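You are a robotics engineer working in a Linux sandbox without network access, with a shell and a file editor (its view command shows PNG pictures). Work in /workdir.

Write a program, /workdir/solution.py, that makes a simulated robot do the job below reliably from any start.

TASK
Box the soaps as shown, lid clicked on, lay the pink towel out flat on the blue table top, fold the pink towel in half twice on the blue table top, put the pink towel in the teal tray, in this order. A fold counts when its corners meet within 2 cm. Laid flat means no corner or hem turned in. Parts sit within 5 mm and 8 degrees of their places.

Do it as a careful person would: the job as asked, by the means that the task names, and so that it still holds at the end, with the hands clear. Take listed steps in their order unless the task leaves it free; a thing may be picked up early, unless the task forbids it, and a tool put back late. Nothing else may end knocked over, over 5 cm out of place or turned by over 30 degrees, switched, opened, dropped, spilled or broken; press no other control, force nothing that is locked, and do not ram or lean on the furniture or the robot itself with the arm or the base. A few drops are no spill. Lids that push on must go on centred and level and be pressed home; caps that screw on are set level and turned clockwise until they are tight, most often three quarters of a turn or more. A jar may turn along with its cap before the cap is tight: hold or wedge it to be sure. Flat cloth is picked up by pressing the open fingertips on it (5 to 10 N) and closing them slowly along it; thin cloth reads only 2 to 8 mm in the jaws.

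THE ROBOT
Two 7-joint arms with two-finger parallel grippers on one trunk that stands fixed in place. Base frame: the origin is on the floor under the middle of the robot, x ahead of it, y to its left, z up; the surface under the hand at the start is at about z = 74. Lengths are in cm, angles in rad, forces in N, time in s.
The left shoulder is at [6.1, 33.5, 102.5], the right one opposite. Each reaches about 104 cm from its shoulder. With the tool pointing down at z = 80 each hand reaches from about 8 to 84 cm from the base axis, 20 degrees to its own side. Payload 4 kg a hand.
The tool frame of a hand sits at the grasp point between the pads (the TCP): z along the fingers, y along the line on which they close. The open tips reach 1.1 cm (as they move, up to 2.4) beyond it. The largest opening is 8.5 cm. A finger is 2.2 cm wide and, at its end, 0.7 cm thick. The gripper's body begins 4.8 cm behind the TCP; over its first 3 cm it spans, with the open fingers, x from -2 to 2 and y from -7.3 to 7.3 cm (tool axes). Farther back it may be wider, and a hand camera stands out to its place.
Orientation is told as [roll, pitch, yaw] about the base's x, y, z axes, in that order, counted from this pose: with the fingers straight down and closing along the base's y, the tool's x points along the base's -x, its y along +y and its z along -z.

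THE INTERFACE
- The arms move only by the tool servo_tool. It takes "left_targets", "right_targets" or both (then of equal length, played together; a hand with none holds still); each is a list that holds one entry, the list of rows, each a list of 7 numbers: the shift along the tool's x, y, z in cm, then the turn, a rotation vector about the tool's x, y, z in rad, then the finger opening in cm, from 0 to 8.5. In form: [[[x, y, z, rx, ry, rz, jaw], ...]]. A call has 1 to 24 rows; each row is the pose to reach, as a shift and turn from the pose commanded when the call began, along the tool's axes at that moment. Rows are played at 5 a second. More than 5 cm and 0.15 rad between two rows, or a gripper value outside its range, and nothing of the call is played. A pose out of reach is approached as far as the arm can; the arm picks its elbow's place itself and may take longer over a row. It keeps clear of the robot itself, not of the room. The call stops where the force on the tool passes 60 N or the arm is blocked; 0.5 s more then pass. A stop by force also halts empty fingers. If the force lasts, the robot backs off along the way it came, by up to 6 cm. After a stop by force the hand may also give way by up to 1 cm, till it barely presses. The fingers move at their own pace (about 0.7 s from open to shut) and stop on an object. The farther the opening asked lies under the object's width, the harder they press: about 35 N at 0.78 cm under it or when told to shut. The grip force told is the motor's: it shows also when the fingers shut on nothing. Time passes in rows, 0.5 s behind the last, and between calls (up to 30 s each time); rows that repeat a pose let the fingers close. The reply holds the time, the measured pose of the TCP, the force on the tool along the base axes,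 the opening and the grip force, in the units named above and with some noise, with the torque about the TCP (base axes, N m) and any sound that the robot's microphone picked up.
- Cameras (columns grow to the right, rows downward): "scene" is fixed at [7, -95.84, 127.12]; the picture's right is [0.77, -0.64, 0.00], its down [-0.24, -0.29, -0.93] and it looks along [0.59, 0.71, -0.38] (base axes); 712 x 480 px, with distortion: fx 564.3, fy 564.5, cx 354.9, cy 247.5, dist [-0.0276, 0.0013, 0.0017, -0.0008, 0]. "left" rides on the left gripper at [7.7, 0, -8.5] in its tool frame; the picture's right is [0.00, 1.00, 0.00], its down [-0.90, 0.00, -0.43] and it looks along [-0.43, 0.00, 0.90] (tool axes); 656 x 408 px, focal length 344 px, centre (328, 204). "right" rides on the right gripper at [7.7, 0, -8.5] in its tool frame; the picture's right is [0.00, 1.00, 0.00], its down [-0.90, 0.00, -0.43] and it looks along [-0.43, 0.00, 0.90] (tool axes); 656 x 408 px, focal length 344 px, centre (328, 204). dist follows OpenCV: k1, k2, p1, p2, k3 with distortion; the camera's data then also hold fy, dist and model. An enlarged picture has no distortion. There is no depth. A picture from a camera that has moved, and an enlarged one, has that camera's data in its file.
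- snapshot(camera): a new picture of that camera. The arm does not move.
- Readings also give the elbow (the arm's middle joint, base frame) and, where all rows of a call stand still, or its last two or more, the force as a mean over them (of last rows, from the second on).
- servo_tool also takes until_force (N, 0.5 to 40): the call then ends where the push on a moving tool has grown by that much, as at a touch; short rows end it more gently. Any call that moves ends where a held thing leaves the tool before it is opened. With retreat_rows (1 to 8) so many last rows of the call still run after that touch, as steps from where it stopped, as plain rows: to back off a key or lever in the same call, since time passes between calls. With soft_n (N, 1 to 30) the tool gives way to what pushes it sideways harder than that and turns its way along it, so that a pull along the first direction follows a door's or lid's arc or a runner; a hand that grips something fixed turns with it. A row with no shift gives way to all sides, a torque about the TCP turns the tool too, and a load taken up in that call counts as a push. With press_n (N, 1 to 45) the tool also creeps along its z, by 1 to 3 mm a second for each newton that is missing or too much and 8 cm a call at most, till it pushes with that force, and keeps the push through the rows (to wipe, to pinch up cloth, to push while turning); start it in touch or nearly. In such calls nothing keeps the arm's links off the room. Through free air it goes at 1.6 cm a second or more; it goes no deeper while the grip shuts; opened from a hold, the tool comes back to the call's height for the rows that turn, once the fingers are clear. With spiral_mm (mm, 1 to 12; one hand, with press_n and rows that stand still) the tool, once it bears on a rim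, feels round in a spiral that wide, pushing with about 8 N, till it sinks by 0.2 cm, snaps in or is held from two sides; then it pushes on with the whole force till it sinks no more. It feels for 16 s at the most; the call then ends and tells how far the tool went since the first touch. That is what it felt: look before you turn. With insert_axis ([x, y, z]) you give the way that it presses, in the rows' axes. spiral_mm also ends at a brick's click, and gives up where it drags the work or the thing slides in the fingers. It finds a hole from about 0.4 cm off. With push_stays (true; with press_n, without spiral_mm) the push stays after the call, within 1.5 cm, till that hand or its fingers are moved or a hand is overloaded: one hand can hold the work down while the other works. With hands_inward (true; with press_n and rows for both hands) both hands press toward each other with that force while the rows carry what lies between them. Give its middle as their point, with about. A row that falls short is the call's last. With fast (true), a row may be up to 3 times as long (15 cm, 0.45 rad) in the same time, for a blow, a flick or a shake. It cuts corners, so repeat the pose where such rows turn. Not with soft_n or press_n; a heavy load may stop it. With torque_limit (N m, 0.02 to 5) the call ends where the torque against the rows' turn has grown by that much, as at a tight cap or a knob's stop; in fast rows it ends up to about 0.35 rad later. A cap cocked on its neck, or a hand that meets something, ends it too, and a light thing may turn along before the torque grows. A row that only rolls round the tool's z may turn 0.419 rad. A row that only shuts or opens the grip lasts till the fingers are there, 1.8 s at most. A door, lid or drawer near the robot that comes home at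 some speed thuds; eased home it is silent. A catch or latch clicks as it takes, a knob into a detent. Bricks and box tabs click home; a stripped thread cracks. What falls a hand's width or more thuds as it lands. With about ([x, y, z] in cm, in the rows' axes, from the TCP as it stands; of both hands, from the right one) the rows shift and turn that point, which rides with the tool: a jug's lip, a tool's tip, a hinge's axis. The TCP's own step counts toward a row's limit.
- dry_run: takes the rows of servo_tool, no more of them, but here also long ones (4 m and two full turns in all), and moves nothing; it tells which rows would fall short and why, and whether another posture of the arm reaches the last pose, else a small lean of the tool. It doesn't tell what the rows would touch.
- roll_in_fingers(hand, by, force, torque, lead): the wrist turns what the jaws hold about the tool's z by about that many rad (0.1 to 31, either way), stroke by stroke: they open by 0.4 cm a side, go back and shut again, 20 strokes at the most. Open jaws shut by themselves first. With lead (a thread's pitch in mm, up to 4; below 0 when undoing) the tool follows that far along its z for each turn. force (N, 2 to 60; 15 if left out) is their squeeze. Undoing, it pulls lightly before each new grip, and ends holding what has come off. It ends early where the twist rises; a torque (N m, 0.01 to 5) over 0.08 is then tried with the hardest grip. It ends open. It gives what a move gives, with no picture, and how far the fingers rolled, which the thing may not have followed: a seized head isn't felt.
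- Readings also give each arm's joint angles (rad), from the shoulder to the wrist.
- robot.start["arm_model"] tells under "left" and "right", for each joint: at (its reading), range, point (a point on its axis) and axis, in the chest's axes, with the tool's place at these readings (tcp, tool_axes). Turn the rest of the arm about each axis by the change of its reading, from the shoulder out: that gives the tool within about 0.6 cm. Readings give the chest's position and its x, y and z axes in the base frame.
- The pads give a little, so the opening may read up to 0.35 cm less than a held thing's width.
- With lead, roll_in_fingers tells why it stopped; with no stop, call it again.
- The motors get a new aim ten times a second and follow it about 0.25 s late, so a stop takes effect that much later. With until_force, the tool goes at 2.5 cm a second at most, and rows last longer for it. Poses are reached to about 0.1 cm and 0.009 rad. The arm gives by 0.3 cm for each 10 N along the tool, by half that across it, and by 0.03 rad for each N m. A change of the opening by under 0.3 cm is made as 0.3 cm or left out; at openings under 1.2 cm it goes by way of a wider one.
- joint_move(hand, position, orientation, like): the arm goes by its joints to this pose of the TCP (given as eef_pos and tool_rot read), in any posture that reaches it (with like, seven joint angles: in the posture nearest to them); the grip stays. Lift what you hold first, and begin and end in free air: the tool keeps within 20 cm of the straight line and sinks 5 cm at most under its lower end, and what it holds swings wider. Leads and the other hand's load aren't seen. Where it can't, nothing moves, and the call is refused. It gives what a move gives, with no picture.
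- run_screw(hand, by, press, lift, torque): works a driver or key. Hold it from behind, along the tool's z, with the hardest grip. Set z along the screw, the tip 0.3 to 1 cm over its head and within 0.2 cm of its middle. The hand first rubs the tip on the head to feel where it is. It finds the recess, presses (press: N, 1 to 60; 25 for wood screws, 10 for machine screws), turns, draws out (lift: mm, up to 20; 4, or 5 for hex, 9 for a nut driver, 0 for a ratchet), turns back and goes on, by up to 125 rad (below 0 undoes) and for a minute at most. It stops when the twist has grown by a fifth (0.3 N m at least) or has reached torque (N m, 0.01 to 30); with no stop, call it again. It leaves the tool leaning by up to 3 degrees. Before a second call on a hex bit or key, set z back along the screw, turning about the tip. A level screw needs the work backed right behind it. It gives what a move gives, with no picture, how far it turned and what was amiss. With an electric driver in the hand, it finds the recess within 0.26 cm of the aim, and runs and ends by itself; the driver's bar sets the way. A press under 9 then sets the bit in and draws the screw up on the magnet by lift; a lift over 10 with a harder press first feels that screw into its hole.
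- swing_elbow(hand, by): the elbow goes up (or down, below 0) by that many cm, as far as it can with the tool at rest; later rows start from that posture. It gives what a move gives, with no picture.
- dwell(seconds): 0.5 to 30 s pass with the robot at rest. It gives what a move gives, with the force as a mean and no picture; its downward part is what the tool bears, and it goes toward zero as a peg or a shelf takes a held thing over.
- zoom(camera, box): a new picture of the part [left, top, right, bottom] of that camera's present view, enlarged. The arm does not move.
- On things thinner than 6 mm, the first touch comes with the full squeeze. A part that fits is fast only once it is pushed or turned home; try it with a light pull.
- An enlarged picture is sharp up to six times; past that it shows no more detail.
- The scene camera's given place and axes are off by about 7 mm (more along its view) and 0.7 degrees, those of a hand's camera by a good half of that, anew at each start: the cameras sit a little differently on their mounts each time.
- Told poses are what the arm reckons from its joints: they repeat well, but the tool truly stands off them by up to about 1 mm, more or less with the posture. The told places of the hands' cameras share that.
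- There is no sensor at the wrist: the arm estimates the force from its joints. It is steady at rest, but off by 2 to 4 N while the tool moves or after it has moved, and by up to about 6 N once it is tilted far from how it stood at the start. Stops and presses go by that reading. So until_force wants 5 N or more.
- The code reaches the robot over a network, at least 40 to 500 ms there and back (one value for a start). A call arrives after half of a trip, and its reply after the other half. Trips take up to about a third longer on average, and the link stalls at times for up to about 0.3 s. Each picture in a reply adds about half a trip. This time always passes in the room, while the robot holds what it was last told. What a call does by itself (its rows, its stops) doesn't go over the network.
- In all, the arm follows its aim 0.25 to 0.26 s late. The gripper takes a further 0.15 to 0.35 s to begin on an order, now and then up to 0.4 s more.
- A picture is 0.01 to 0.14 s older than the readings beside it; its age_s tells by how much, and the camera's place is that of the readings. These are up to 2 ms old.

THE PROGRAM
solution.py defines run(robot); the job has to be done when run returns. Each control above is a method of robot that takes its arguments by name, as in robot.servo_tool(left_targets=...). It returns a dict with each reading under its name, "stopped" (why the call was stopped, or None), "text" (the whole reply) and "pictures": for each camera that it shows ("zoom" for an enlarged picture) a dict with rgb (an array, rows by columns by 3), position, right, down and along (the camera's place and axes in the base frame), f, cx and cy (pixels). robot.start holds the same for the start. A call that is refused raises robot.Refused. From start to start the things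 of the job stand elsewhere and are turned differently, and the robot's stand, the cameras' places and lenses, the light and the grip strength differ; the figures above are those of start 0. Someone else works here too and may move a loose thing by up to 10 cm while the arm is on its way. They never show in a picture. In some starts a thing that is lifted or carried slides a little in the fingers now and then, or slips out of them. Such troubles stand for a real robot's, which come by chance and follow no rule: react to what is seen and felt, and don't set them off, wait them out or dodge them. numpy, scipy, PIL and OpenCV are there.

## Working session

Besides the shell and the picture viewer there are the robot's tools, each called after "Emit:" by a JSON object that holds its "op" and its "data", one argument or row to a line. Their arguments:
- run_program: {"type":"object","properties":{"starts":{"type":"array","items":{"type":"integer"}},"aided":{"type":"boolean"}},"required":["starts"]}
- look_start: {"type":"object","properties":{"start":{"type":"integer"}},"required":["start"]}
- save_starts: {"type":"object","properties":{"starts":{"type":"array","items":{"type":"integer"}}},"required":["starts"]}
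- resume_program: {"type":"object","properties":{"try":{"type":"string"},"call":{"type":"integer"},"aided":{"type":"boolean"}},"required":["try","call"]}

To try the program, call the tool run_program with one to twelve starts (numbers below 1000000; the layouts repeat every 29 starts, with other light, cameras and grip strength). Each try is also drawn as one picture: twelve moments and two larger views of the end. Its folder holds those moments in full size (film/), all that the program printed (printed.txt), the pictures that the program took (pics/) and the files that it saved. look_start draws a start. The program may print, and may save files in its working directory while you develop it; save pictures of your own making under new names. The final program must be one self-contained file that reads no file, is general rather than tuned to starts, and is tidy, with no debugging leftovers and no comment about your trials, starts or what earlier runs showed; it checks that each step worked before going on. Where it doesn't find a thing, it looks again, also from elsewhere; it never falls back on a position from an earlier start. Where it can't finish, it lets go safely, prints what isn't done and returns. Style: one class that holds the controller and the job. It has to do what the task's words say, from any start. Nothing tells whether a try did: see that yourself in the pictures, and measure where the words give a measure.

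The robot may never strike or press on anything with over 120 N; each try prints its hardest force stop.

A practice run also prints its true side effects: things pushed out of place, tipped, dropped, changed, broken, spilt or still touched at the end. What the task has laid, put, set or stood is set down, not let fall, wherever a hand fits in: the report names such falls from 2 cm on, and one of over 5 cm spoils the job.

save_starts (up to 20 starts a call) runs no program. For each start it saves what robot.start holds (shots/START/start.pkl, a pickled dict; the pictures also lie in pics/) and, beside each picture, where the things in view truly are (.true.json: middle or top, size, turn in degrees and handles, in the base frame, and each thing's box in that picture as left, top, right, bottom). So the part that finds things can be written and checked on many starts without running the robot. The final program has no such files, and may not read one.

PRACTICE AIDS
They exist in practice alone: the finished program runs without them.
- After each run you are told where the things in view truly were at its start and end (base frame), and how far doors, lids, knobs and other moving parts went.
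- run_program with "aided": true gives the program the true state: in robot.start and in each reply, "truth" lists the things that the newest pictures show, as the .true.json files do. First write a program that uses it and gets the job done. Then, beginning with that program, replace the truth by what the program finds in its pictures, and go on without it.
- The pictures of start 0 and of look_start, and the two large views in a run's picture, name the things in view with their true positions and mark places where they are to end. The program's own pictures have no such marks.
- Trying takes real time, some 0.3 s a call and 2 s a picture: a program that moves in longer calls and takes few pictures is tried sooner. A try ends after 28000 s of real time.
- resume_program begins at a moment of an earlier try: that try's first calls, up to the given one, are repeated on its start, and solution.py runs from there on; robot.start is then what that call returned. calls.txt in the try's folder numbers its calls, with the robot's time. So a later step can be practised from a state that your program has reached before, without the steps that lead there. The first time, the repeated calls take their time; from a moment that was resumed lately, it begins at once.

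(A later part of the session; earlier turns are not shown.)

```bash
cd /workdir && cat src/i_fold.py
```

```text
    # ------------------------------------------------------------------ folding

    def carry_over(self, bites, goals, rise, landing, power=1.0, stages=range(1, 9)):
        """Carries the pinched hem over in an arc of eight stages."""
        shares = (1 - np.cos(np.array(stages) * PI / 8)) / 2
        self.lead({hand: [dict(at=[*bite.shut + (goals[hand] - bite.shut) * share, landing + rise * abs(math.sin(PI * share)) ** power],
                               lean=bite.lean * (1 - share) + 0.14 * unit(goals[hand] - bite.shut) * share) for share in shares]
                   for hand, bite in bites.items()}, pace=2)

    def lay_hem(self, outwards, jaw):
        """One finger of each hand pins the cloth down while the other, as it opens, brushes the hem out flat."""
        force = self.bear_down(outwards, 4)
        self.move({hand: [dict(by=[*outward * (jaw - 0.5) / 2, 0], jaw=jaw)] for hand, outward in outwards.items()},
                  rows=int(2.2 * jaw), rest=2, press_n=force)
        self.move({hand: [dict(by=[0, 0, 2]), dict(by=[0, 0, 7])] for hand in outwards}, pace=2)

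    def lean_along_hem(self, hand, bite, along):
        """Leans the hand out along the hem, which leaves the bite as it is, till it reaches there."""
        step = 0.04 * along * np.sign(along @ (bite.open - self.shoulder[hand][:2]))
        for _ in range(7):
            if not self.reaches(hand, [*bite.open, TABLE + 3], bite.lean):
                bite.lean, bite.open, bite.shut = bite.lean + step, bite.open - 2.2 * step, bite.shut - 2.2 * step

    def fold_forward(self, corners):
        """Lays the far hem on the near one. Gives each side's lower and upper corner, or None where they do not meet.

        The upper layer goes a little to the right, since the second fold will push its left end out.
        """
        def goals(targets):
            return {hand: target + LANDING[hand][0] * along - LANDING[hand][1] * inwards[hand] for hand, target in zip(HANDS, targets)}

        along = unit(corners[1] - corners[0])
        inwards = dict(zip(HANDS, map(unit, corners[:2] - corners[[3, 2]])))
        outwards = {hand: np.array([-leftward(along), -SIDE[hand] * along]) for hand in HANDS}
        bites = {hand: self.hem_bite(far + 1.6 * SIDE[hand] * unit(corners[2] - corners[3]), inwards[hand], -SIDE[hand] * PI / 2)
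                 for hand, far in zip(HANDS, corners[[3, 2]])}
        for hand in HANDS:
            self.lean_along_hem(hand, bites[hand], along)
        if self.pinch(bites, 8, TABLE + 4.5):
            return None
        self.carry_over(bites, goals(corners), 9, TABLE + 3.7, stages=range(1, 6))
        # Pinching drags the towel, so the near corners are looked for anew.
        lower = [outermost(self.trace_corner(self.look(hand), near, outwards[hand], TABLE + 0.7)[0], outwards[hand].sum(axis=0))
                 for hand, near in zip(HANDS, corners)]
        lower = [seen if np.linalg.norm(seen - near) < 3 else near for seen, near in zip(lower, corners)]
        # What a side has lost in length has gone into the bite, and stands out beyond the fingers.
        surplus = np.clip(TOWEL[1] - np.linalg.norm(lower - corners[[3, 2]], axis=1), 0, 1.3)
        self.carry_over(bites, goals(lower + np.outer(surplus, leftward(along))), 9, TABLE + 3.7, stages=range(6, 9))
        self.lay_hem(inwards, 5)
        ends = {hand: self.layer_corners(hand, near, outwards[hand], TABLE + 1.4, [near]) for hand, near in zip(HANDS, lower)}
        if not all(self.corners_meet(end, "half") for end in ends.values()):
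            return None
        return {hand: end[[0, -1]] for hand, end in ends.items()}

    def fold_sideways(self, corners, ends):
        """Lays the left end on the right one; tells whether the four corners meet."""
        start, end = np.array([0.58, 0.42]) @ corners[[[0, 3], [1, 2]]]
        inward = unit(end - start)
        outwards = np.array([-leftward(inward), inward])
        bites = {"left": self.hem_bite(start, inward, PI, 4.5, 6.0, 0.05)}
        if self.pinch(bites, 8, TABLE + 4.6):
            return False
        lower = ends["right"] + self.see_corner("right", ends["right"][1], outwards, TABLE + 1.3)[1] - ends["right"][1]
        self.stand_by("right")
        aside, deep = outwards @ (start - ends["left"].mean(axis=0))
        self.carry_over(bites, {"left": lower.mean(axis=0) + np.array([aside, -SHORT - deep]) @ outwards}, 12, TABLE + 4.9, 0.5)
        self.lay_hem({"left": inward}, OPEN)
        self.stand_by("left")
        return self.corners_meet(self.layer_corners("right", lower[1], outwards, TABLE + 2.6, lower), "quarter")

    def fold_twice(self, corners):
        """Gives the folded towel's corners, or None where a fold has not come out."""
        ends = self.fold_forward(corners)
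        half = ends and self.see_rectangle(HALF, TABLE + 1.1)
        quarter = half and self.fold_sideways(half.corners, ends) and self.see_rectangle(QUARTER, TABLE + 1.6)
        return quarter.corners if quarter else None

    def see_rectangle(self, size, height):
        """The towel's shape, if it has about this size."""
        self.stand_by("right")
        shape = self.quadrangle(self.see_towel(height))
        return shape if abs(shape.sides - np.tile(size, 2)).max() < 2 and shape.stray < 2 else None

    def top_bite(self, hand, point, line, jaw):
        """A bite along this line with both fingers on the cloth: the wider it is, the more layers it catches."""
        return Record(open=point, shut=point, jaw=jaw, lean=np.zeros(2),
                      yaw=nearest(bearing(line) + PI / 2, self.easy_yaw(hand, point), PI))

    def unfold(self):
        """Turns the top layers back, so that the towel can be laid out anew."""
        self.stand_by("right")
        shape, hands = self.quadrangle(self.see_towel(TABLE + 1.2)), HANDS
        if abs(shape.sides - np.tile(QUARTER, 2)).max() < 6:
            start, end = np.array([0.4, 0.6]) @ shape.corners[[[1, 2], [0, 3]]]
            self.turn_back({"left": (start, unit(end - start))}, TOWEL[0], TABLE + 2.4, 4.4)
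            shape = self.quadrangle(self.see_towel(TABLE + 1.2))
            # Where the inner layer has stayed behind, the left corner is bare already.
            hands = HANDS if shape.stray < 2 else ["right"]
        if abs(shape.sides - np.tile(HALF, 2)).max() < 7:
            along, corners = unit(shape.corners[1] - shape.corners[0]), dict(zip(HANDS, shape.corners))
            self.turn_back({hand: (corners[hand] + 3 * SIDE[hand] * along, leftward(along)) for hand in hands},
                           TOWEL[1], TABLE + 1.2, 3.4)

    def turn_back(self, hems, span, top, jaw):
        """Each hand takes the upper cloth behind a point of its hem and lays it open, this far across."""
        depth = 3.8
        for wider in (0, 0.4, 0.8):
            bites = {hand: self.top_bite(hand, point + depth * inward, inward, jaw + wider) for hand, (point, inward) in hems.items()}
            if not self.pinch(bites, 6, top + 3.2):
                limits = self.far_line() - depth, self.lane + TOWEL[0] / 2
                goals = {hand: np.minimum(point + (span - depth) * inward, limits) for hand, (point, inward) in hems.items()}
                self.carry_over(bites, goals, 0.32 * span, top + 2.5)
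                self.move({hand: [dict(jaw=3.5), dict(by=[0, 0, 0.5]), dict(by=[*depth * inward, 0])]
                           for hand, (_, inward) in hems.items()}, rows=3)
                self.release(bites)
                break
        self.stand_by("right")
```

```bash
cd /workdir && cat src/h_towel.py
```

```text
    # ------------------------------------------------------------------ handling cloth

    @staticmethod
    def hem_bite(point, inward, yaw, depth=2.3, jaw=4.5, lean=0.1):
        """A bite on a hem: the inner finger stays at this depth while the outer one scoops the hem up against it.

        A bite has the hand's yaw, lean and opening, and where the TCP is with the fingers open and with them shut.
        """
        anchor = point + depth * inward
        open_, shut = (anchor - inward * (tip_length(gap) * math.sin(lean) + gap / 2 * math.cos(lean)) for gap in (jaw, 0.5))
        return Record(open=open_, shut=shut, jaw=jaw, lean=inward * lean, yaw=nearest(bearing(inward) + PI / 2, yaw, PI))

    def bite_room(self, bite):
        return self.hand_room([*bite.open, TABLE + tip_length(bite.jaw)], bite.yaw, bite.lean, bite.jaw,
                              besides=[self.tray, self.dish], cloth=False)

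    def pinch(self, bites, force, height):
        """Presses the open fingertips on the cloth and shuts them; gives the hands that have caught nothing."""
        for hand in bites:
            self.get_ready(hand)
        for hand, bite in bites.items():
            self.travel(hand, self.drawn_in(hand, [*bite.open, 86], bite.lean), bite.yaw, bite.lean, bite.jaw)
        self.move({hand: [dict(at=[*bite.open, height])] for hand, bite in bites.items()}, pace=1.5, until_force=12)
        if any(np.linalg.norm(self.position(hand)[:2] - bite.open) > 2.5 for hand, bite in bites.items()):
            self.release(bites)
            return list(bites)
        force = self.bear_down(bites, force)
        for rows in (int(min(bite.jaw for bite in bites.values()) / 0.37), 5, 5):
            if self.move({hand: [dict(at=[*bite.shut, self.position(hand)[2] + 0.1], jaw=0)] for hand, bite in bites.items()},
                         rows=rows, rest=2, press_n=force):
                break
        self.move({hand: [dict(by=[0, 0, 1.5])] for hand in bites}, rows=2, rest=1)
        empty = [hand for hand in bites if not self.hold_cloth([hand])]
        if empty:
            self.release(bites)
        return empty

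    def hold_cloth(self, hands):
        return all(self.width(hand) > 0.12 for hand in hands)

    def lead(self, ways, **options):
        """Moves hands that hold cloth through their waypoints; tells whether they still hold it."""
        for _ in range(3):
            if self.move(ways, **options) or not self.hold_cloth(ways):
                break
            ways = {hand: way[-1:] for hand, way in ways.items()}
        return self.hold_cloth(ways)

    def release(self, hands, jaw=4.0):
        self.move({hand: [dict(jaw=jaw)] for hand in hands}, rows=4, rest=2)
        self.move({hand: [dict(by=[0, 0, 2]), dict(by=[0, 0, 7])] for hand in hands}, pace=2)

    def stroke(self, strokes, force, top):
        """Slides cloth under the shut fingertips. Each hand is given a point on it and a shift."""
        for hand in strokes:
            self.get_ready(hand)
        for hand, (point, _) in strokes.items():
            self.travel(hand, [*point, 86], -SIDE[hand] * PI / 2, self.lean_to_reach(hand, [*point, 86]), 0)
        self.move({hand: [dict(at=[*point, top + 3])] for hand, (point, _) in strokes.items()}, pace=2)
        force = self.bear_down(strokes, force)
        self.move({hand: [dict(by=[*shift, 0])] for hand, (_, shift) in strokes.items()}, pace=0.4, rest=1, press_n=force)
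        self.move({hand: [dict(by=[0, 0, 1.5]), dict(by=[0, 0, 6])] for hand in strokes}, pace=2)

    # ------------------------------------------------------------------ laying the towel out

    def find_tray(self):
        """Finds the tray anew and gives a view of it."""
        for point, height in [(self.tray.frame[:2, 3], 104)] + [((self.table.near + 22, y), 112) for y in (-45, -25)]:
            view = self.overlook("right", point, height)
            if self.refit(self.without_towel(view), self.tray):
                return view
        raise RuntimeError("the tray is not to be seen")

    @staticmethod
    def without_towel(view):
        towel = ndimage.binary_dilation(ndimage.binary_opening(view.masks["pink"]), iterations=4)
        return Record(**dict(vars(view), hidden=view.hidden | towel))

    def make_room(self, towel):
        """Keeps the towel's lane clear of the tray, and takes the box out of it; tells whether it was out."""
        tray, box = (spots[spots[:, 0] < self.far_line() + 4, 1] for spots in (towel.tray, towel.box))
        self.lane = np.clip(tray.max(initial=-99) + 4 + TOWEL[0] / 2, self.lane, 17)
        if box.min(initial=99) > self.lane + TOWEL[0] / 2 + 5:
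            return True
        self.clutter = towel.tray
        return not self.park_box()

    def far_line(self):
        """Where the far hem is to lie: the near one on the table, the hands clear of the leaflet and within reach."""
        foot = carry(self.leaflet, np.linspace(*LEAFLET_HULL[:2], 15))
        front = foot[abs(foot[:, 1] - self.lane) < TOWEL[0] / 2 + 4, 0].min(initial=200)
        x, y, _ = self.shoulder["right"]
        reach = x + math.sqrt(REACH ** 2 - (self.lane - TOWEL[0] / 2 - y) ** 2) - 4
        return self.table.near + np.clip(min(front - 2.8, reach) - self.table.near, 30.3, 33.5)

    def spread_towel(self):
        """Lays the towel out by two corners and smooths it, over and over till it is flat; gives its corners."""
        tugs, suspects = 0, []
        for _ in range(30):
            self.stand_by("right")
            if not tugs:
                self.check_leaflet()
            towel = self.see_towel()
            shape = self.quadrangle(towel)
            clear = shape.corners[:, 0].max() < self.far_line() + 2.5
            if tugs and clear and self.is_spread(shape, 1.0) and shape.corners[:, 0].min() > self.table.near - 0.3:
                return shape.corners
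            if not self.make_room(towel):
                continue
            if tugs < 2 and clear and self.is_spread(shape, 3.2):
                self.smooth_out(shape.corners)
                tugs += 1
                continue
            tugs = 0
            if (self.beyond_rim(towel.area) < -1).mean() > 0.2:
                self.take_out(towel)
            elif (towel.outline[:, 0] < self.table.near + 0.6).sum() * CELL > 6:
                self.draw_clear(towel, towel.outline[towel.outline[:, 0].argmin()])
            else:
                suspects = self.take_and_lay(towel, suspects)
        raise RuntimeError("the towel does not lie flat")

    @staticmethod
    def is_spread(shape, slack):
        """Whether the outline has the towel's size and four whole corners."""
        return (abs(shape.sides - np.tile(TOWEL, 2) - 0.3).max() < slack and shape.gaps.max() < 0.6 + slack / 5
                and shape.stray < 1 + slack / 2)

    def take_and_lay(self, towel, suspects):
        """One try at laying the towel out; gives the points that are not to be trusted as corners next time."""
        ends = self.likeliest_hem(towel, suspects)
        first, last = towel.outline[list(ends)]
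        # With the corners one behind the other, the hand on their side takes the far one.
        hands = HANDS if (first - last) @ [0.3 * np.sign(first[1] + last[1]), 1] > 0 else HANDS[::-1]
        bites = {}
        for hand, end, way in zip(hands, ends, (1, -1)):
            misses = sum(np.linalg.norm(towel.outline[end] - point) < 3 for point in suspects)
            choices = [self.corner_bite(hand, towel, end, way, pointed) for pointed in (True, False)]
            bites[hand] = choices[(misses + (towel.bend[end] < 1.7)) % 2]
        cramped = [bite for bite in bites.values() if self.bite_room(bite) < 0.7]
        if cramped:
            self.draw_clear(towel, cramped[0].open)
            return []
        empty = self.pinch(bites, 7.5, TABLE + 5.5)
        if empty:
            return suspects + [point for hand, point in zip(hands, (first, last)) if hand in empty]
        self.lay_out(bites)
        left, right = (self.position(hand)[:2] for hand in HANDS)
        return [] if np.linalg.norm(left - right) < TOWEL[1] else 2 * [left, right]

    def corner_bite(self, hand, towel, end, way, pointed):
        """A bite across a pointed corner, or on the hem that runs this way round from a square one.

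        Its heading is the hand's yaw once the hem is stretched from left to right, and its ease the turn
        with which the corner lies down square.
        """
        point, facing = towel.outline[end], -SIDE[hand] * PI / 2
        if pointed:
            line = towel.inward[end]
            bite = Record(open=point + 1.6 * line, shut=point + 1.6 * line, jaw=5.5, lean=UPRIGHT, ease=PI / 4)
        else:
            line = unit(towel.outline[(end + 16 * way) % len(towel.outline)] - towel.outline[(end + 4 * way) % len(towel.outline)])
            bite = self.hem_bite(point + 1.8 * line, way * leftward(line), 0)
            bite.ease = 0.0
        swing, easy = nearest(bearing(line) - facing, 0), self.easy_yaw(hand, point)
        bite.heading = min((facing, facing + PI), key=lambda yaw: max(abs(nearest(yaw, easy) + swing - easy), 2.2))
        bite.yaw = bite.heading + swing
        if not self.reaches(hand, [*point, 86], bite.lean):
            bite.lean = self.lean_to_reach(hand, [*point, 86])
            bite.open, bite.shut = bite.open - 2.2 * bite.lean, bite.shut - 2.2 * bite.lean
        return bite

    def draw_clear(self, towel, corner):
        """Slides the heap toward the middle of its lane, away from what this corner lies against."""
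        middle = towel.area.mean(axis=0)
        way = unit(np.array([self.table.near + 17, self.lane]) - corner)
        self.stroke({"left": ((2 * middle + corner) / 3, 7 * way)}, 6, TABLE + 4)

    def beyond_rim(self, points):
        """How far these points lie outside the tray's rim; below zero inside it."""
        inside = (points - self.tray.frame[:2, 3]) @ self.tray.frame[:2, :2]
        return (abs(inside) - KINDS["tray"].size[:2] / 2).max(axis=1)

    def take_out(self, towel):
        """Lifts the towel out of the tray by the top layer's near left corner, so that it falls open."""
        self.stand_by("left")
        self.find_tray()
        firm = np.minimum(KDTree(towel.outline).query(towel.area)[0], abs(self.beyond_rim(towel.area)))
        point = towel.area[np.argmax(towel.area @ [-1, 1] + 9 * np.minimum(firm, 3))] + [1, 0]
        if not self.pinch({"right": self.top_bite("right", point, [1, 0], 4.0)}, 6, TABLE + 7):
            self.lead({"right": [dict(at=[*self.tray.frame[:2, 3], TABLE + 25]), dict(by=[0, 0, 24])]}, pace=2)
            self.trail("right")

    def lay_out(self, bites):
        """Hangs the stretched towel over the table's edge and draws it up onto the top."""
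        def both(*stations):
            return {hand: [dict(at=[self.table.near + x, self.lane + SIDE[hand] * half, z], lean=(lean, 0),
                                yaw=bite.heading - SIDE[hand] * bite.ease * eased) for x, z, lean, eased in stations]
                    for hand, bite in bites.items()}

        half = np.clip(np.linalg.norm(self.position("left") - self.position("right")), 26, 30) / 2
        self.lead({hand: [dict(by=[0, 0, 12], lean=self.lean_to_reach(hand, self.position(hand) + [0, 0, 12]))] for hand in HANDS})
        self.lead(both((16, 111, 0.2, 0)))
        slack = None
        while half < 23.5 and self.hold_cloth(HANDS):
            half += 0.7
            self.lead(both((16, 111, 0.2, 0)), rest=2)
            pull = (self.reading["right_force"][1] - self.reading["left_force"][1]) / 2
            slack = pull if slack is None else min(slack, pull)
            if pull > min(slack + 2.5, 5):
                break
        half = min(half - 0.3, TOWEL[0] / 2 + 0.3)
        reach = self.far_line() - self.table.near - 3.5
        if self.hold_cloth(HANDS) and self.lead(both((-2, 110, 0, 0)), pace=2.5):
            self.lead(both((-2, 92, 0, 0), (5, 86, 0, 0), (15, 80, 0, 0), (24, 78, 0, 0.4), (reach, 77.2, 0, 1)), pace=2.5)
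        if all(self.position(hand)[2] < 80 for hand in HANDS):
            self.move({hand: [dict(jaw=6)] for hand in HANDS}, rows=12, press_n=self.bear_down(HANDS, 5))
            self.release(HANDS, 6)
        else:
            self.trail(max(HANDS, key=lambda hand: (self.hold_cloth([hand]), not self.is_wound_up(hand))))
        self.cloth = np.array([[self.far_line() - TOWEL[1] / 2, self.lane]])

    def trail(self, hand):
        """Lays the towel down on the table from this hand alone."""
        other = HANDS[hand == "left"]
        self.go(other, dict(jaw=OPEN), rows=3, rest=2)
        self.stand_by(other)
        near, side = self.table.near, SIDE[hand]
        self.lead({hand: [dict(at=[near + 10, self.lane - 4 * side, 116], lean=(0.2, 0))]}, pace=2.5)
        self.lead({hand: [dict(at=[near + 14, self.lane, 96]), dict(at=[near + 26, self.lane + 14 * side, 78.5], lean=UPRIGHT)]}, pace=2.5)
        self.release([hand])
        self.cloth = np.array([[near + 18, self.lane]])

    def smooth_out(self, corners):
        """Draws the far corners outward under the shut fingertips, which pulls ridges flat."""
        strokes = {}
        for hand, k in zip(HANDS, (3, 2)):
            outward = unit(unit(corners[k] - corners[k - 1]) + unit(corners[k] - corners[k - 3]))
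            strokes[hand] = corners[k] - 1.8 * outward, [np.clip(self.far_line() - corners[k, 0], 0.8, 6), 1.8 * SIDE[hand]]
        self.stroke(strokes, 4, TABLE + 0.6)
```

```bash
cd /workdir && cat src/a_head.py src/g_towel_eye.py
```

```text
"""Box the soaps, then spread the towel, fold it twice and put it in the tray.

Lengths are in cm, angles in rad, places in the robot's base frame. A hand's pose is
[x, y, z, yaw, lean x, lean y, jaw]: yaw is pi with the camera on the far side, and the
lean is the way the fingers point off the vertical. A thing's place is [x, y, yaw].
"""
import itertools
import math
from types import SimpleNamespace as Record

import cv2
import numpy as np
from scipy import ndimage
from scipy.optimize import least_squares
from scipy.spatial import KDTree
from scipy.spatial.distance import pdist
from scipy.spatial.transform import Rotation

PI = math.pi
HANDS = ("left", "right")
SIDE = {"left": 1.0, "right": -1.0}
POINTING_DOWN = np.diag([-1.0, 1.0, -1.0])
UPRIGHT = (0.0, 0.0)

TABLE = 74.0
WRIST = 31.0        # from the TCP back to the middle of the wrist
REACH = 71.5        # from the shoulder to the wrist, short of a straight elbow
OPEN = 8.5

    # ------------------------------------------------------------------ seeing the towel

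    def see_towel(self, height=TABLE + 0.5, overhang=3.0):
        """The towel's outline at this height, from as many views as it takes to see all of it."""
        cells = self.cells((self.table.near - overhang, -60), (self.table.near + 52, self.table.left), height)
        search = [(self.table.near + 18, y) for y in (0, 25, -18)]
        views, target = [], self.cloth.mean(axis=0) if len(self.cloth) else search[0]
        for _ in range(5):
            views.append(self.overlook("left", (target[0] + 1, max(target[1], -15)), 115))
            towel = self.trace_towel(views, cells)
            if towel is not None and towel.unseen is None:
                break
            target = search[len(views) % 3] if towel is None else towel.unseen
        if towel is None:
            raise RuntimeError("the towel is not to be seen")
        self.cloth = towel.area
        cells[..., 2] = TABLE + 3.5
        towel.tray, towel.box = (
            cells[::2, ::2][ndimage.binary_opening(self.vote(views, [colour], cells) > 0.5, iterations=4)[::2, ::2], :2]
            for colour in ("teal", "yellow"))
        towel.box = towel.box[(np.linalg.norm(towel.box - self.dish.frame[:2, 3], axis=1) < 22) & (towel.box[:, 0] > self.table.near + 3)]
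        towel.tray = towel.tray[np.linalg.norm(towel.tray - self.tray.frame[:2, 3], axis=1) < 28]
        self.clutter = np.concatenate([towel.tray, towel.box])
        return towel

    def trace_towel(self, views, cells):
        """The outline (anticlockwise, CELL apart), how sharply it turns, and where stripes end on it."""
        pink = ndimage.binary_opening(self.vote(views, ["pink"], cells) > 0)
        mask = cv2.morphologyEx(pink.astype(np.uint8), cv2.MORPH_CLOSE, np.ones((9, 9))) > 0
        mask = ndimage.binary_fill_holes(largest(mask & (self.vote(views, ["blue", "teal"], cells) <= 0)))
        if mask.sum() * CELL ** 2 < 60:
            return None
        cut = ndimage.binary_dilation(mask, iterations=2) & (self.vote(views, [], cells) == 0)
        border = max(cv2.findContours(mask.astype(np.uint8), cv2.RETR_EXTERNAL, cv2.CHAIN_APPROX_NONE)[0], key=len)
        border = ndimage.gaussian_filter1d(cells[border[::-1, 0, 1], border[::-1, 0, 0], :2], 1.0, axis=0, mode="wrap")
        border = border if cv2.contourArea(border.astype(np.float32), True) > 0 else border[::-1]
        run = np.r_[0, np.cumsum(np.linalg.norm(np.diff(border, axis=0), axis=1))]
        outline = np.stack([np.interp(np.arange(0, run[-1], CELL), run, part) for part in border.T], axis=1)
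        before, after = outline - np.roll(outline, 9, axis=0), np.roll(outline, -9, axis=0) - outline
        bend = nearest(bearing(after.T) - bearing(before.T), 0)
        inward = heading(bearing(before.T) + (bend + PI) / 2).T
        outline -= inward * CELL / 2
        probes = np.pad(outline[:, None] + inward[:, None] * np.array([[0.7], [1.1], [1.5]]), ((0, 0), (0, 0), (0, 1)),
                        constant_values=cells[0, 0, 2])
        redness = np.max([np.where(self.sample(view.hidden, pixels, 1.0) < 0.5,
                                   self.sample(np.log(view.rgb[..., 0] / view.rgb[..., 1]), pixels), -1)
                          for view in views for pixels in [self.project(view, probes)]], axis=0).mean(axis=1)
        pale, count = ndimage.label(ndimage.uniform_filter1d(redness, 3) < 0.6 * np.median(redness))
        return Record(outline=outline, bend=bend, inward=inward, area=cells[::4, ::4][mask[::4, ::4], :2],
                      stripes=[int(np.flatnonzero(pale == k + 1).mean()) for k in range(count)],
                      unseen=cells[cut, :2].mean(axis=0) if cut.sum() > 4 else None, views=views)

    @staticmethod
    def likeliest_hem(towel, suspects):
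        """The two outline points, anticlockwise, that are likeliest the corners of one hem, rather of a long one.

        They are sharp, a hem's length apart with the stripe half way, far enough apart for two hands, and
        not near points that have let down before.
        """
        bend, count = towel.bend, len(towel.outline)
        peaks = np.flatnonzero((bend == ndimage.maximum_filter1d(bend, 21, mode="wrap")) & (bend > 0.3))

        def worth(ends):
            length, *marks = (np.array([ends[1], *towel.stripes]) - ends[0]) % count * CELL
            halves = np.array([99.0] + [part for mark in marks if mark < length for part in (mark, length - mark)])
            size = max(np.exp(-((halves - 0.49 * hem) / 2) ** 2).max() - ((length - 0.96 * hem) / 7) ** 2 - dislike
                       for hem, dislike in zip(TOWEL, (0, 0.9)))
            passed = bend[peaks][((peaks - ends[0]) % count * CELL < length) & (peaks != ends[0])]
            doubts = sum(np.linalg.norm(towel.outline[end] - point) < 5.5 for end in ends for point in suspects)
            crowded = max(16 - pdist(towel.outline[list(ends)])[0], 0)
            return 1.5 * np.minimum(bend[list(ends)], 1.45).sum() + size - np.maximum(passed - 0.6, 0).sum() - 0.5 * doubts - crowded

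        return max(itertools.permutations(peaks, 2), key=worth)

    @staticmethod
    def quadrangle(towel):
        """The outline as four sides between its corners: near left, near right, far right, far left.

        Each corner lies where the last stretches of its two hems meet; gaps tell how much cloth is missing there.
        """
        outline, count = towel.outline, len(towel.outline)
        box = cv2.boxPoints(cv2.minAreaRect(outline.astype(np.float32))).astype(float)
        box = box[np.argsort((bearing((box - box.mean(axis=0)).T) - PI / 2) % (2 * PI))]
        tips = [int(np.argmax(outline @ (unit(box[k] - box[k - 1]) + unit(box[k] - box[k - 3])))) for k in range(4)]
        corners, stray = [], 0.0
        for tip, following in zip(tips, tips[1:] + tips[:1]):
            hems = [outline[(tip + way * np.arange(4, 22)) % count] for way in (-1, 1)]
            normals = np.array([np.linalg.svd(hem - hem.mean(axis=0))[2][1] for hem in hems])
            offsets = [normal @ hem.mean(axis=0) for normal, hem in zip(normals, hems)]
            corner = np.linalg.lstsq(normals, offsets, rcond=None)[0]
            corners.append(corner if np.linalg.norm(corner - outline[tip]) < 1.5 else outline[tip])
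            side = np.roll(outline, -tip, axis=0)[:(following - tip) % count + 1] - outline[tip]
            stray = max(stray, abs(side @ leftward(unit(side[-1]))).max())
        corners = np.array(corners)
        return Record(corners=corners, gaps=np.linalg.norm(corners - outline[tips], axis=1), stray=stray,
                      bends=towel.bend[tips], sides=np.linalg.norm(np.roll(corners, -1, axis=0) - corners, axis=1))

    def see_corner(self, hand, corner, outwards, top):
        """Traces a near corner in an enlarged view from outside it."""
        self.get_ready(hand)
        self.travel(hand, [*corner + np.array([7, 2]) @ outwards, 99], bearing(-outwards[1]), jaw=OPEN, rest=2)
        x, y = self.project(self.look(hand), [*corner - 2 * outwards.sum(axis=0), top])
        box = [int(value) for value in (x - 130, max(y - 80, 0), x + 130, max(y - 80, 0) + 160)]
        view = self.develop(hand, self.call("zoom", camera=hand, box=box)["pictures"]["zoom"])
        return self.trace_corner(view, corner, outwards, top)

    def trace_corner(self, view, corner, outwards, top):
        """The places that the cloth covers near this corner, between these two outward ways, and its top layer's corner.

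        Seen from outside, each hem is a dark line: the top layer reaches as far as the first ones.
        """
        offsets = np.mgrid[-7:4:0.05, -7:4:0.05].transpose(1, 2, 0)
        places = corner + offsets @ outwards
        middle, upper = (self.project(view, np.pad(places + slant @ outwards, ((0, 0), (0, 0), (0, 1)), constant_values=height))
                         for slant, height in zip(HEM_SLANTS, ((TABLE + top) / 2, top)))
        cloth, layer = (self.sample(view.masks["pink"], pixels) > 0.5 for pixels in (middle, upper))
        light = np.log(self.sample(view.rgb[..., 0], upper, 1.0))
        for image, inside in ((light, layer), (light.T, layer.T)):
            smooth = ndimage.gaussian_filter(image, (0.8, 3))
            inside[3:-1] &= smooth[:-4] - smooth[4:] < 0.07
        cloth, layer = (np.vstack([corner - 7 * outwards.sum(axis=0), places[largest(ndimage.binary_opening(mask, np.ones((9, 9))), within)]])
                        for mask, within in ((cloth, True), (layer, offsets.max(axis=-1) < -5)))
        return cloth, outermost(layer, outwards.sum(axis=0))

    def layer_corners(self, hand, corner, outwards, top, covered=()):
        """The corners of the covered layers as last seen, but within the outline, then those that stand out, then the top one."""
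        cloth, upper = self.see_corner(hand, corner, outwards, top)
        near = np.vstack([cloth[np.linalg.norm(cloth - upper, axis=1) < 3.5], upper])
        return np.array([cloth[np.linalg.norm(cloth - point, axis=1).argmin()] for point in covered]
                        + [outermost(near, heading(angle) @ outwards) for angle in (0.35, PI / 2 - 0.35)] + [upper])

    def corners_meet(self, points, stage):
        """Holds them to a stricter limit than the task's, which eases toward it with each attempt."""
        return pdist(points).max() < min(MEETING[stage] + 0.06 * self.attempt, 2.0)
```

```bash
cd /workdir && cat src/b1_geom.py src/b2_shapes.py && cat dev/full.py && cat res.sh && cat dev/proxy.py
```

```text
def unit(vector):
    vector = np.asarray(vector, float)
    return vector / max(np.linalg.norm(vector), 1e-9)


def heading(angle):
    return np.array([np.cos(angle), np.sin(angle)])


def bearing(vector):
    return np.arctan2(vector[1], vector[0])


def leftward(vector):
    return np.array([-vector[1], vector[0]])


def nearest(angle, reference, period=2 * PI):
    """The angle, changed by whole periods to lie nearest to the reference."""
    return (angle - reference + period / 2) % period - period / 2 + reference


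def turn(*vector):
    return Rotation.from_rotvec(vector).as_matrix()


def tool_axes(yaw, lean=UPRIGHT):
    return turn(lean[1], -lean[0], 0) @ turn(0, 0, yaw) @ POINTING_DOWN


def yaw_and_lean(axes):
    lean = unit(axes[:2, 2]) * math.acos(min(1.0, -axes[2, 2]))
    return bearing((turn(lean[1], -lean[0], 0).T @ axes @ POINTING_DOWN)[:2, 0]), lean


def largest(mask, within=True):
    """The connected patch of the mask that has the most cells in this region."""
    labels = ndimage.label(mask)[0]
    counted = labels[mask & within]
    return labels == (np.bincount(counted).argmax() if len(counted) else -1)


def outermost(points, way):
    return points[np.argmax(points @ way)]


def frame(position, axes):
    matrix = np.eye(4)
    matrix[:3, :3], matrix[:3, 3] = axes, position
    return matrix


def lying(point, yaw, height=TABLE):
    """The frame of a thing that stands level, with its foot at this height."""
    return frame([point[0], point[1], height], turn(0, 0, yaw))


def shifted(matrix, step):
    return frame([step[0], step[1], 0], np.eye(3)) @ matrix


def raised(matrix, height):
    return frame([*matrix[:2, 3], height], matrix[:3, :3])


def nudge(change):
    return frame(change[:3], turn(*change[3:]))


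def carry(matrix, points):
    return np.asarray(points, float) @ matrix[:3, :3].T + matrix[:3, 3]


def yaw_of(matrix):
    return bearing(matrix[:2, 0])


def box_distance(box, half, points):
    """From these points to the box with this middle frame; below zero inside it."""
    beyond = abs(carry(np.linalg.inv(box), points)) - half
    return np.linalg.norm(np.maximum(beyond, 0), axis=-1) + np.minimum(beyond.max(axis=-1), 0)


def block(length, width, foot, top, radius=0.0, upright_edges_only=False):
    """Points whose hull is a box with rounded edges."""
    rounding = radius * np.array([1, 1, not upright_edges_only])
    half = np.array([length, width, top - foot]) / 2 - rounding
    bulges = np.array([unit(way) for way in itertools.product((0, 1), repeat=3) if any(way)]) * rounding
    points = [np.array(signs) * (half + bulges) for signs in itertools.product((-1, 1), repeat=3)]
    return np.unique(np.concatenate(points) + [0, 0, (foot + top) / 2], axis=0)


def tip_length(jaw):
    """How far the fingertips reach beyond the TCP at this opening."""
    return 2.4 - 1.3 * (max(jaw, 0.0) / OPEN) ** 2.3


def fingers(jaw):
    """The pads and the links behind them, as convex pieces in the tool's frame."""
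    face, tip = jaw / 2, tip_length(jaw)
    pad = [(1.1, face, tip), (1.1, face + 0.7, tip), (1.1, face, tip - 3.8), (1.1, face + 1.1, tip - 3.8)]
    link = [(1.4, face, tip - 3.5), (1.4, face + 1.4, tip - 3.5), (1.9, face, tip - 4.8),
            (1.4, face + 3.1, tip - 4.8), (1.4, 6.9, -7.0), (1.9, 1.0, -7.0)]
    return [np.concatenate([np.array(piece) * [front, side, 1] for front in (-1, 1)])
            for piece in (pad, link) for side in (-1, 1)]


def kind(colour, size, *pieces):
    return Record(colour=colour, size=np.array(size), pieces=pieces)


KINDS = {
    "dish": kind("yellow", (14.4, 5.8, 2.2), block(14.4, 5.8, 0, 1.2, 0.05), block(13.7, 5.12, 1.2, 2.2)),
    "lid": kind("yellow", (14.4, 5.8, 2.8), block(14.4, 5.8, 0, 2.8, 0.2)),
    "box": kind("yellow", (14.4, 5.8, 4.0), block(14.4, 5.8, 0, 4.0, 0.2)),
    "grid": kind("white", (13.0, 4.4, 2.8), block(13.0, 4.2, 0.35, 0.5), block(0.3, 4.4, 0.5, 2.8)),
    "soap": kind("green", (5.8, 4.1, 2.5), block(5.75, 4.05, 0, 2.5, 0.55)),
    "tray": kind("teal", (22.0, 26.0, 3.5), block(21.9, 25.9, 0, 3.5, 1.7, True)),
}
# The leaflet's frame is in the middle of its foot, with x to the back: the card's corners, then its base's.
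LEAFLET_HULL = np.array([[x, y, z] for x, z in ((0, 0), (13.5, 26.5), (19.3, 0)) for y in (-21.0, 21.0)])

# The hand behind its fingers, as balls in the tool's frame: x, y, z, radius.
HAND_BALLS = np.array([[0, 0, -10, 4.2], [0, 0, -15, 4.7], [0, 0, -21, 4.7], [0, 0, -28, 5.2], [8.3, 0, -9.7, 2.3],
                       [6, 2.8, -16, 2.4], [6, -2.8, -16, 2.4], [-5, 0, -10.5, 2.4]])
# How each part is held: the tool's yaw on it, the fingertips' height over its foot, its width there, and the
# openings to come at it, to hold it and to let it go.
GRIPS = {
    "grid": Record(yaw=PI / 2, tips=1.2, width=0.3, wide=3.0, tight=0.0, loose=2.0),
    "soap": Record(yaw=0.0, tips=0.9, width=4.05, wide=6.4, tight=3.2, loose=5.2),
    "lid": Record(yaw=0.0, tips=1.0, width=5.75, wide=8.2, tight=5.0, loose=7.6),
    "box": Record(yaw=0.0, tips=1.8, width=5.75, wide=8.2, tight=5.0, loose=7.6),
}
# Where the parts' feet sit in the dish's frame.
GRID_SEAT, SOAP_SEATS, LID_SEAT = (0, 0, 0.4), ((3.3, 0, 0.9), (-3.3, 0, 0.9)), (0, 0, 1.2)
TOWEL, HALF, QUARTER = (37.5, 29.2), (38.2, 14.8), (19.3, 15.2)
# Where a hand lands in the first fold, from the corner under it: to the right, and short of the hem.
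LANDING = {"left": (2.1, 1.45), "right": (-1.1, 1.6)}
SHORT = 6.4         # how far short of the lower end the hand lands in the second fold
# How far apart corners may be seen. The folded towel gets less, since carrying it shifts its layers.
MEETING = {"half": 1.95, "quarter": 1.65, "tray": 1.8}
HEM_SLANTS = np.array([[0, 0.15], [-0.2, 0]])   # from a corner to its rounded edges, for the outline and the top layer
ATTEMPTS = 10
OVERHANG = 3.4      # of the folded towel over the table's edge, for a finger to get under it
GRIP_INSET = 4.0    # of the hold on the folded towel, from its loose corners
TRAY_FLOOR = TABLE + 0.4
STEPS = ("box the soaps", "lay the towel out flat", "fold the towel in half twice", "put the towel in the tray")
HOVER = 83.5        # of the TCP, for a close look
CARRY = 4.1         # of a carried part's foot over the table

# Hues (degrees) of log(red / green), log(blue / green), once the table top has TABLE_TINT.
TABLE_TINT = np.array([-0.18, 0.0, 0.16])
HUES = {"pink": (-15, 70), "blue": (105, 162), "teal": (162, 203), "green": (203, 257), "yellow": (257, 320)}
SHADED = {"yellow": "green", "green": "teal"}    # upright sides take on the table's blue
CELL = 0.25                                 # of the maps that pictures are turned into
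ON_TABLE = np.array([3, 3, 0, 0, 0, 0.5])   # how far a fit may shift and turn a thing, in its own axes
ASKEW = np.array([2, 2, 1.5, 0.2, 0.2, 0.3])
MOUNT_SLACK = np.array([0.4, 0.4, 0.4, 0.007, 0.007, 0.007])
def dump(j,P,name):
    _pk.dump({k:v for k,v in vars(j).items() if k not in('robot','view') and not callable(v)},open(name+'.pkl','wb')); log('DUMP',name,'call',P.n)
START=int(_os.getcwd().split('start')[-1].split('/')[0]) if 'start' in _os.getcwd() else -1
def C(P): return np.array(P.T['pink towel'][0]['own_corners'])
def J(x): return str(np.round(x,1).tolist()).replace(' ','')
HOOK=lambda j,P,S:None
def run(robot):
    import traceback,glob
    t0=_time.time(); P=Proxy(robot); robot.start.setdefault('chest position',[0,0,102.48]); j=SoapAndTowelJob(P); S=Record(k=None,est=[],n=0)
    def hands(): return ' '.join('%s %s w%.2f'%(h[0],J(j.pose(h)[:4]),j.width(h)) for h in HANDS)
    def four(tag,out,ok):
        T=C(P)[S.k,:2]; R=(T-T[1])@np.array([out,-leftward(out)]).T
        log(tag,ok,'gap %.2f'%pdist(T).max(),'est',J(S.est[-1:]),'o/u/l',J(R[[0,3,2]]),'z',J(C(P)[S.k[[0,3,2,1]],2]-74)); S.est=[]
    def after(n):
        if n=='make_room': return 'lane %.1f near %.1f far %.1f '%(j.lane,j.table.near,j.far_line())
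        if n=='see_towel': return '\n      '+true_towel(P)
        if n in('pinch','lay_out','take_folded','trail'): return hands()
    def wrap(n,post):
        f=getattr(j,n)
        def g(*a,**k): r=f(*a,**k); post(r,*a); return r
        setattr(j,n,g)
    def flat(c):
        S.k=np.linalg.norm(c[:,None]-C(P)[:,:2],axis=2).argmin(1); S.F=C(P)[S.k,:2]; S.n+=1; log('FLAT open',P.T['pink towel'][0]['lies_open'],'top',P.T['pink towel'][0]['top_z'],'t %.0f'%P.t); dump(j,P,'flat%d'%S.n)
    def half(e,c):
        A=np.array([-unit(c[0]-c[3]),-unit(c[1]-c[0])]).T; T=C(P)[S.k,:2]
        log('HALF',e is not None,'gaps',J([np.linalg.norm(T[3]-T[0]),np.linalg.norm(T[2]-T[1])]),'est',J(S.est),'L,R',J((T[[3,2]]-T[:2])@A),'crept',J((T-S.F)[:2]@A)); S.est=[]
    def edge(c,_,l):
        if c is not None: four('EDGE',unit(c[0]-c[3]),''); j.E=(c,l,S.k); dump(j,P,'edge%d'%S.n)
    def final(r):
        t=P.T['teal tray'][0]; four('FINAL',-heading(j.tray_way()),r); dump(j,P,'tray%d'%S.n); log('  area %.2f lean %.2f'%(len(j.cloth)/np.prod(QUARTER),j.tray_lean()),'rim',J(j.beyond_rim(C(P)[:,:2])))
    if 'truth' in robot.start:
        wrap('corners_meet',lambda r,p,s:S.est.append(pdist(p).max())); wrap('spread_towel',flat); wrap('fold_forward',half)
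        wrap('fold_sideways',lambda r,c,e:four('QUARTER',-leftward(unit(c[2]-c[1])),r)); wrap('lies_in_tray',final); wrap('box_soaps',lambda r:dump(j,P,'boxed'))
        wrap('see_rectangle',lambda r,s,h:r or log('UNF shape')); wrap('bring_to_edge',edge)
    trace(j,P,'settle_posture install slide look_round park_box make_room draw_clear take_folded lay_in_tray unfold turn_back take_out trail find_tray see_towel quadrangle pinch smooth_out lay_out'.split(),after)
    try:
        if robot.start.get('t',1)>0:
            runs,name=open('/workdir/tmp/resume.txt').read().split(); f=[g for r in runs.split(',') for g in glob.glob('/workdir/runs/%s_start%d/%s.pkl'%(r,START,name))][0]
            vars(j).update(_pk.load(open(f,'rb'))); P.R.update({k:v for k,v in j.reading.items() if k not in('pictures','truth','text','arm_model')})
            j.survey=j.box_soaps=lambda:None
            if name[:4]=='edge':
                c,l,S.k=j.E; j.finish_towel=lambda:(j.take_folded(c),j.lay_in_tray(c,l),j.lies_in_tray())
        HOOK(j,P,S); j.work(); dump(j,P,'end')
    except Exception: log(traceback.format_exc()); print(traceback.format_exc()[-200:])
    log('END',_time.strftime('%T'),P.t,int(_time.time()-t0),'steps',j.steps_done)
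#!/bin/bash
for d in /workdir/runs/$1*; do echo "== ${d##*/} $(grep -c lay_out $d/log.txt) lays, $(grep -c 'slide ' $d/log.txt) slides, $(grep -c look_round $d/log.txt) looks, $(grep -c 'pinch  -> \[[lr]' $d/log.txt) misses"; grep -h "^FLAT\|^  area\|^HALF\|^QUARTER\|^UNF\|^FINAL\|Error\|^END\|${2:-zzzz}" $d/log.txt | sed 's/, /,/g' | cut -c1-${W:-160}; done


# ---- dev proxy
import os as _os, pickle as _pk, time as _time
_LOG = open('log.txt', 'w')
def log(*a):
    _LOG.write(' '.join(str(np.round(x, 2).tolist()) if isinstance(x, np.ndarray) else '%.2f' % x if isinstance(x, float) else str(x) for x in a) + '\n'); _LOG.flush()
class Proxy:
    def __init__(s, robot):
        s.r = robot; s.start = robot.start; s.Refused = robot.Refused; s.T = {}; s.shots = []; s.n = 0; s.R = {}; s.t = 0; s.see(robot.start)
    def see(s, r):
        seen = {}; s.R.update({k: v for k, v in r.items() if k not in ('pictures', 'truth', 'text', 'arm_model')})
        for t in r.get('truth', []): seen.setdefault(t['name'], []).append(t)
        s.T.update(seen); s.t = r.get('t', s.t)
        if r.get('pictures'):
            s.shots.append(dict(n=s.n, truth=r.get('truth'), cams=list(r['pictures']), reading=dict(s.R)))
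            _pk.dump(s.shots, open('shots.pkl', 'wb'))
        x = {k[:44]: str(v)[:150] for k, v in r.items() if not any(w in k for w in ('eef_pos', 'tool_rot', '_force', '_torque', 'width', 'joint angles', 'elbow', 'chest', 'truth', 'pictures', 'text', 'mean force', 'arm_model', 'so far', 'allow a turn', 'taken', 'times; it has')) and k != 't' and v is not None and 'as much as was asked' not in str(v)}
        if x: log('   ! #%d' % s.n, x['stopped'][11:70] if 'stopped' in x else x)
        return r
    def __getattr__(s, name):
        def f(**kw):
            s.n += 1
            return s.see(getattr(s.r, name)(**kw))
        return f
def _fmt(a):
    if isinstance(a, Record) and hasattr(a, 'frame'):
        f = a.frame; return '%s(%.2f,%.2f,%.2f y%.1f t%.0f m%.2f v%.2f)' % (a.kind, *f[:3, 3], math.degrees(yaw_of(f)), math.degrees(math.acos(min(1, f[2, 2]))), getattr(a, 'match', 0), getattr(a, 'visible', 0))
    if isinstance(a, Record) and hasattr(a, 'outline'): return 'towel'
    if isinstance(a, Record): return 'view' if hasattr(a, 'masks') else '{' + ' '.join('%s=%s' % (k, _fmt(v)) for k, v in vars(a).items()) + '}'
    if isinstance(a, np.ndarray): return '' if a.shape == (4, 4) else str(np.round(a, 1).tolist()) if a.size < 13 else 'arr'
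    if isinstance(a, (list, tuple)): return '[' + ','.join(_fmt(x) for x in a[:6]) + ']'
    if isinstance(a, dict): return '{' + ' '.join('%s:%s' % (k, _fmt(v)) for k, v in a.items()) + '}'
    return '%.2f' % a if isinstance(a, float) else '' if callable(a) else str(a)
def trace(j, P, names, after=None):
    depth = [0]
    def wrap(n):
        f = getattr(j, n)
        def g(*a, **k):
            depth[0] += 1
            try: r = f(*a, **k)
            finally: depth[0] -= 1
            log('%s#%d %.0fs %s %s -> %s' % (' ' * depth[0], P.n, P.t, n, '' if n in ('lead','lay_out','pinch') else ' '.join(map(_fmt, a)), _fmt(r)), after(n) or '' if after else '')
            return r
        setattr(j, n, g)
    for n in names:
        if hasattr(j, n): wrap(n)
def true_parts(P):
    return ' '.join('%s(%s,%s,%s y%.0f t%s)' % (n.split()[-1], *t['centre'][:2], t['foot_top_z'][0], t['yaw'], t['tilt']) for n in ('soap dish', 'drain grid', 'green soap', 'soap dish lid') for t in P.T.get(n, []))
def true_towel(P):
    t = P.T.get('pink towel')
    if not t: return ''
    t = t[0]; return 'TRUE %s top %s open %s' % (str(t['own_corners']).replace(' ', ''), t['top_z'], t['lies_open'])
```

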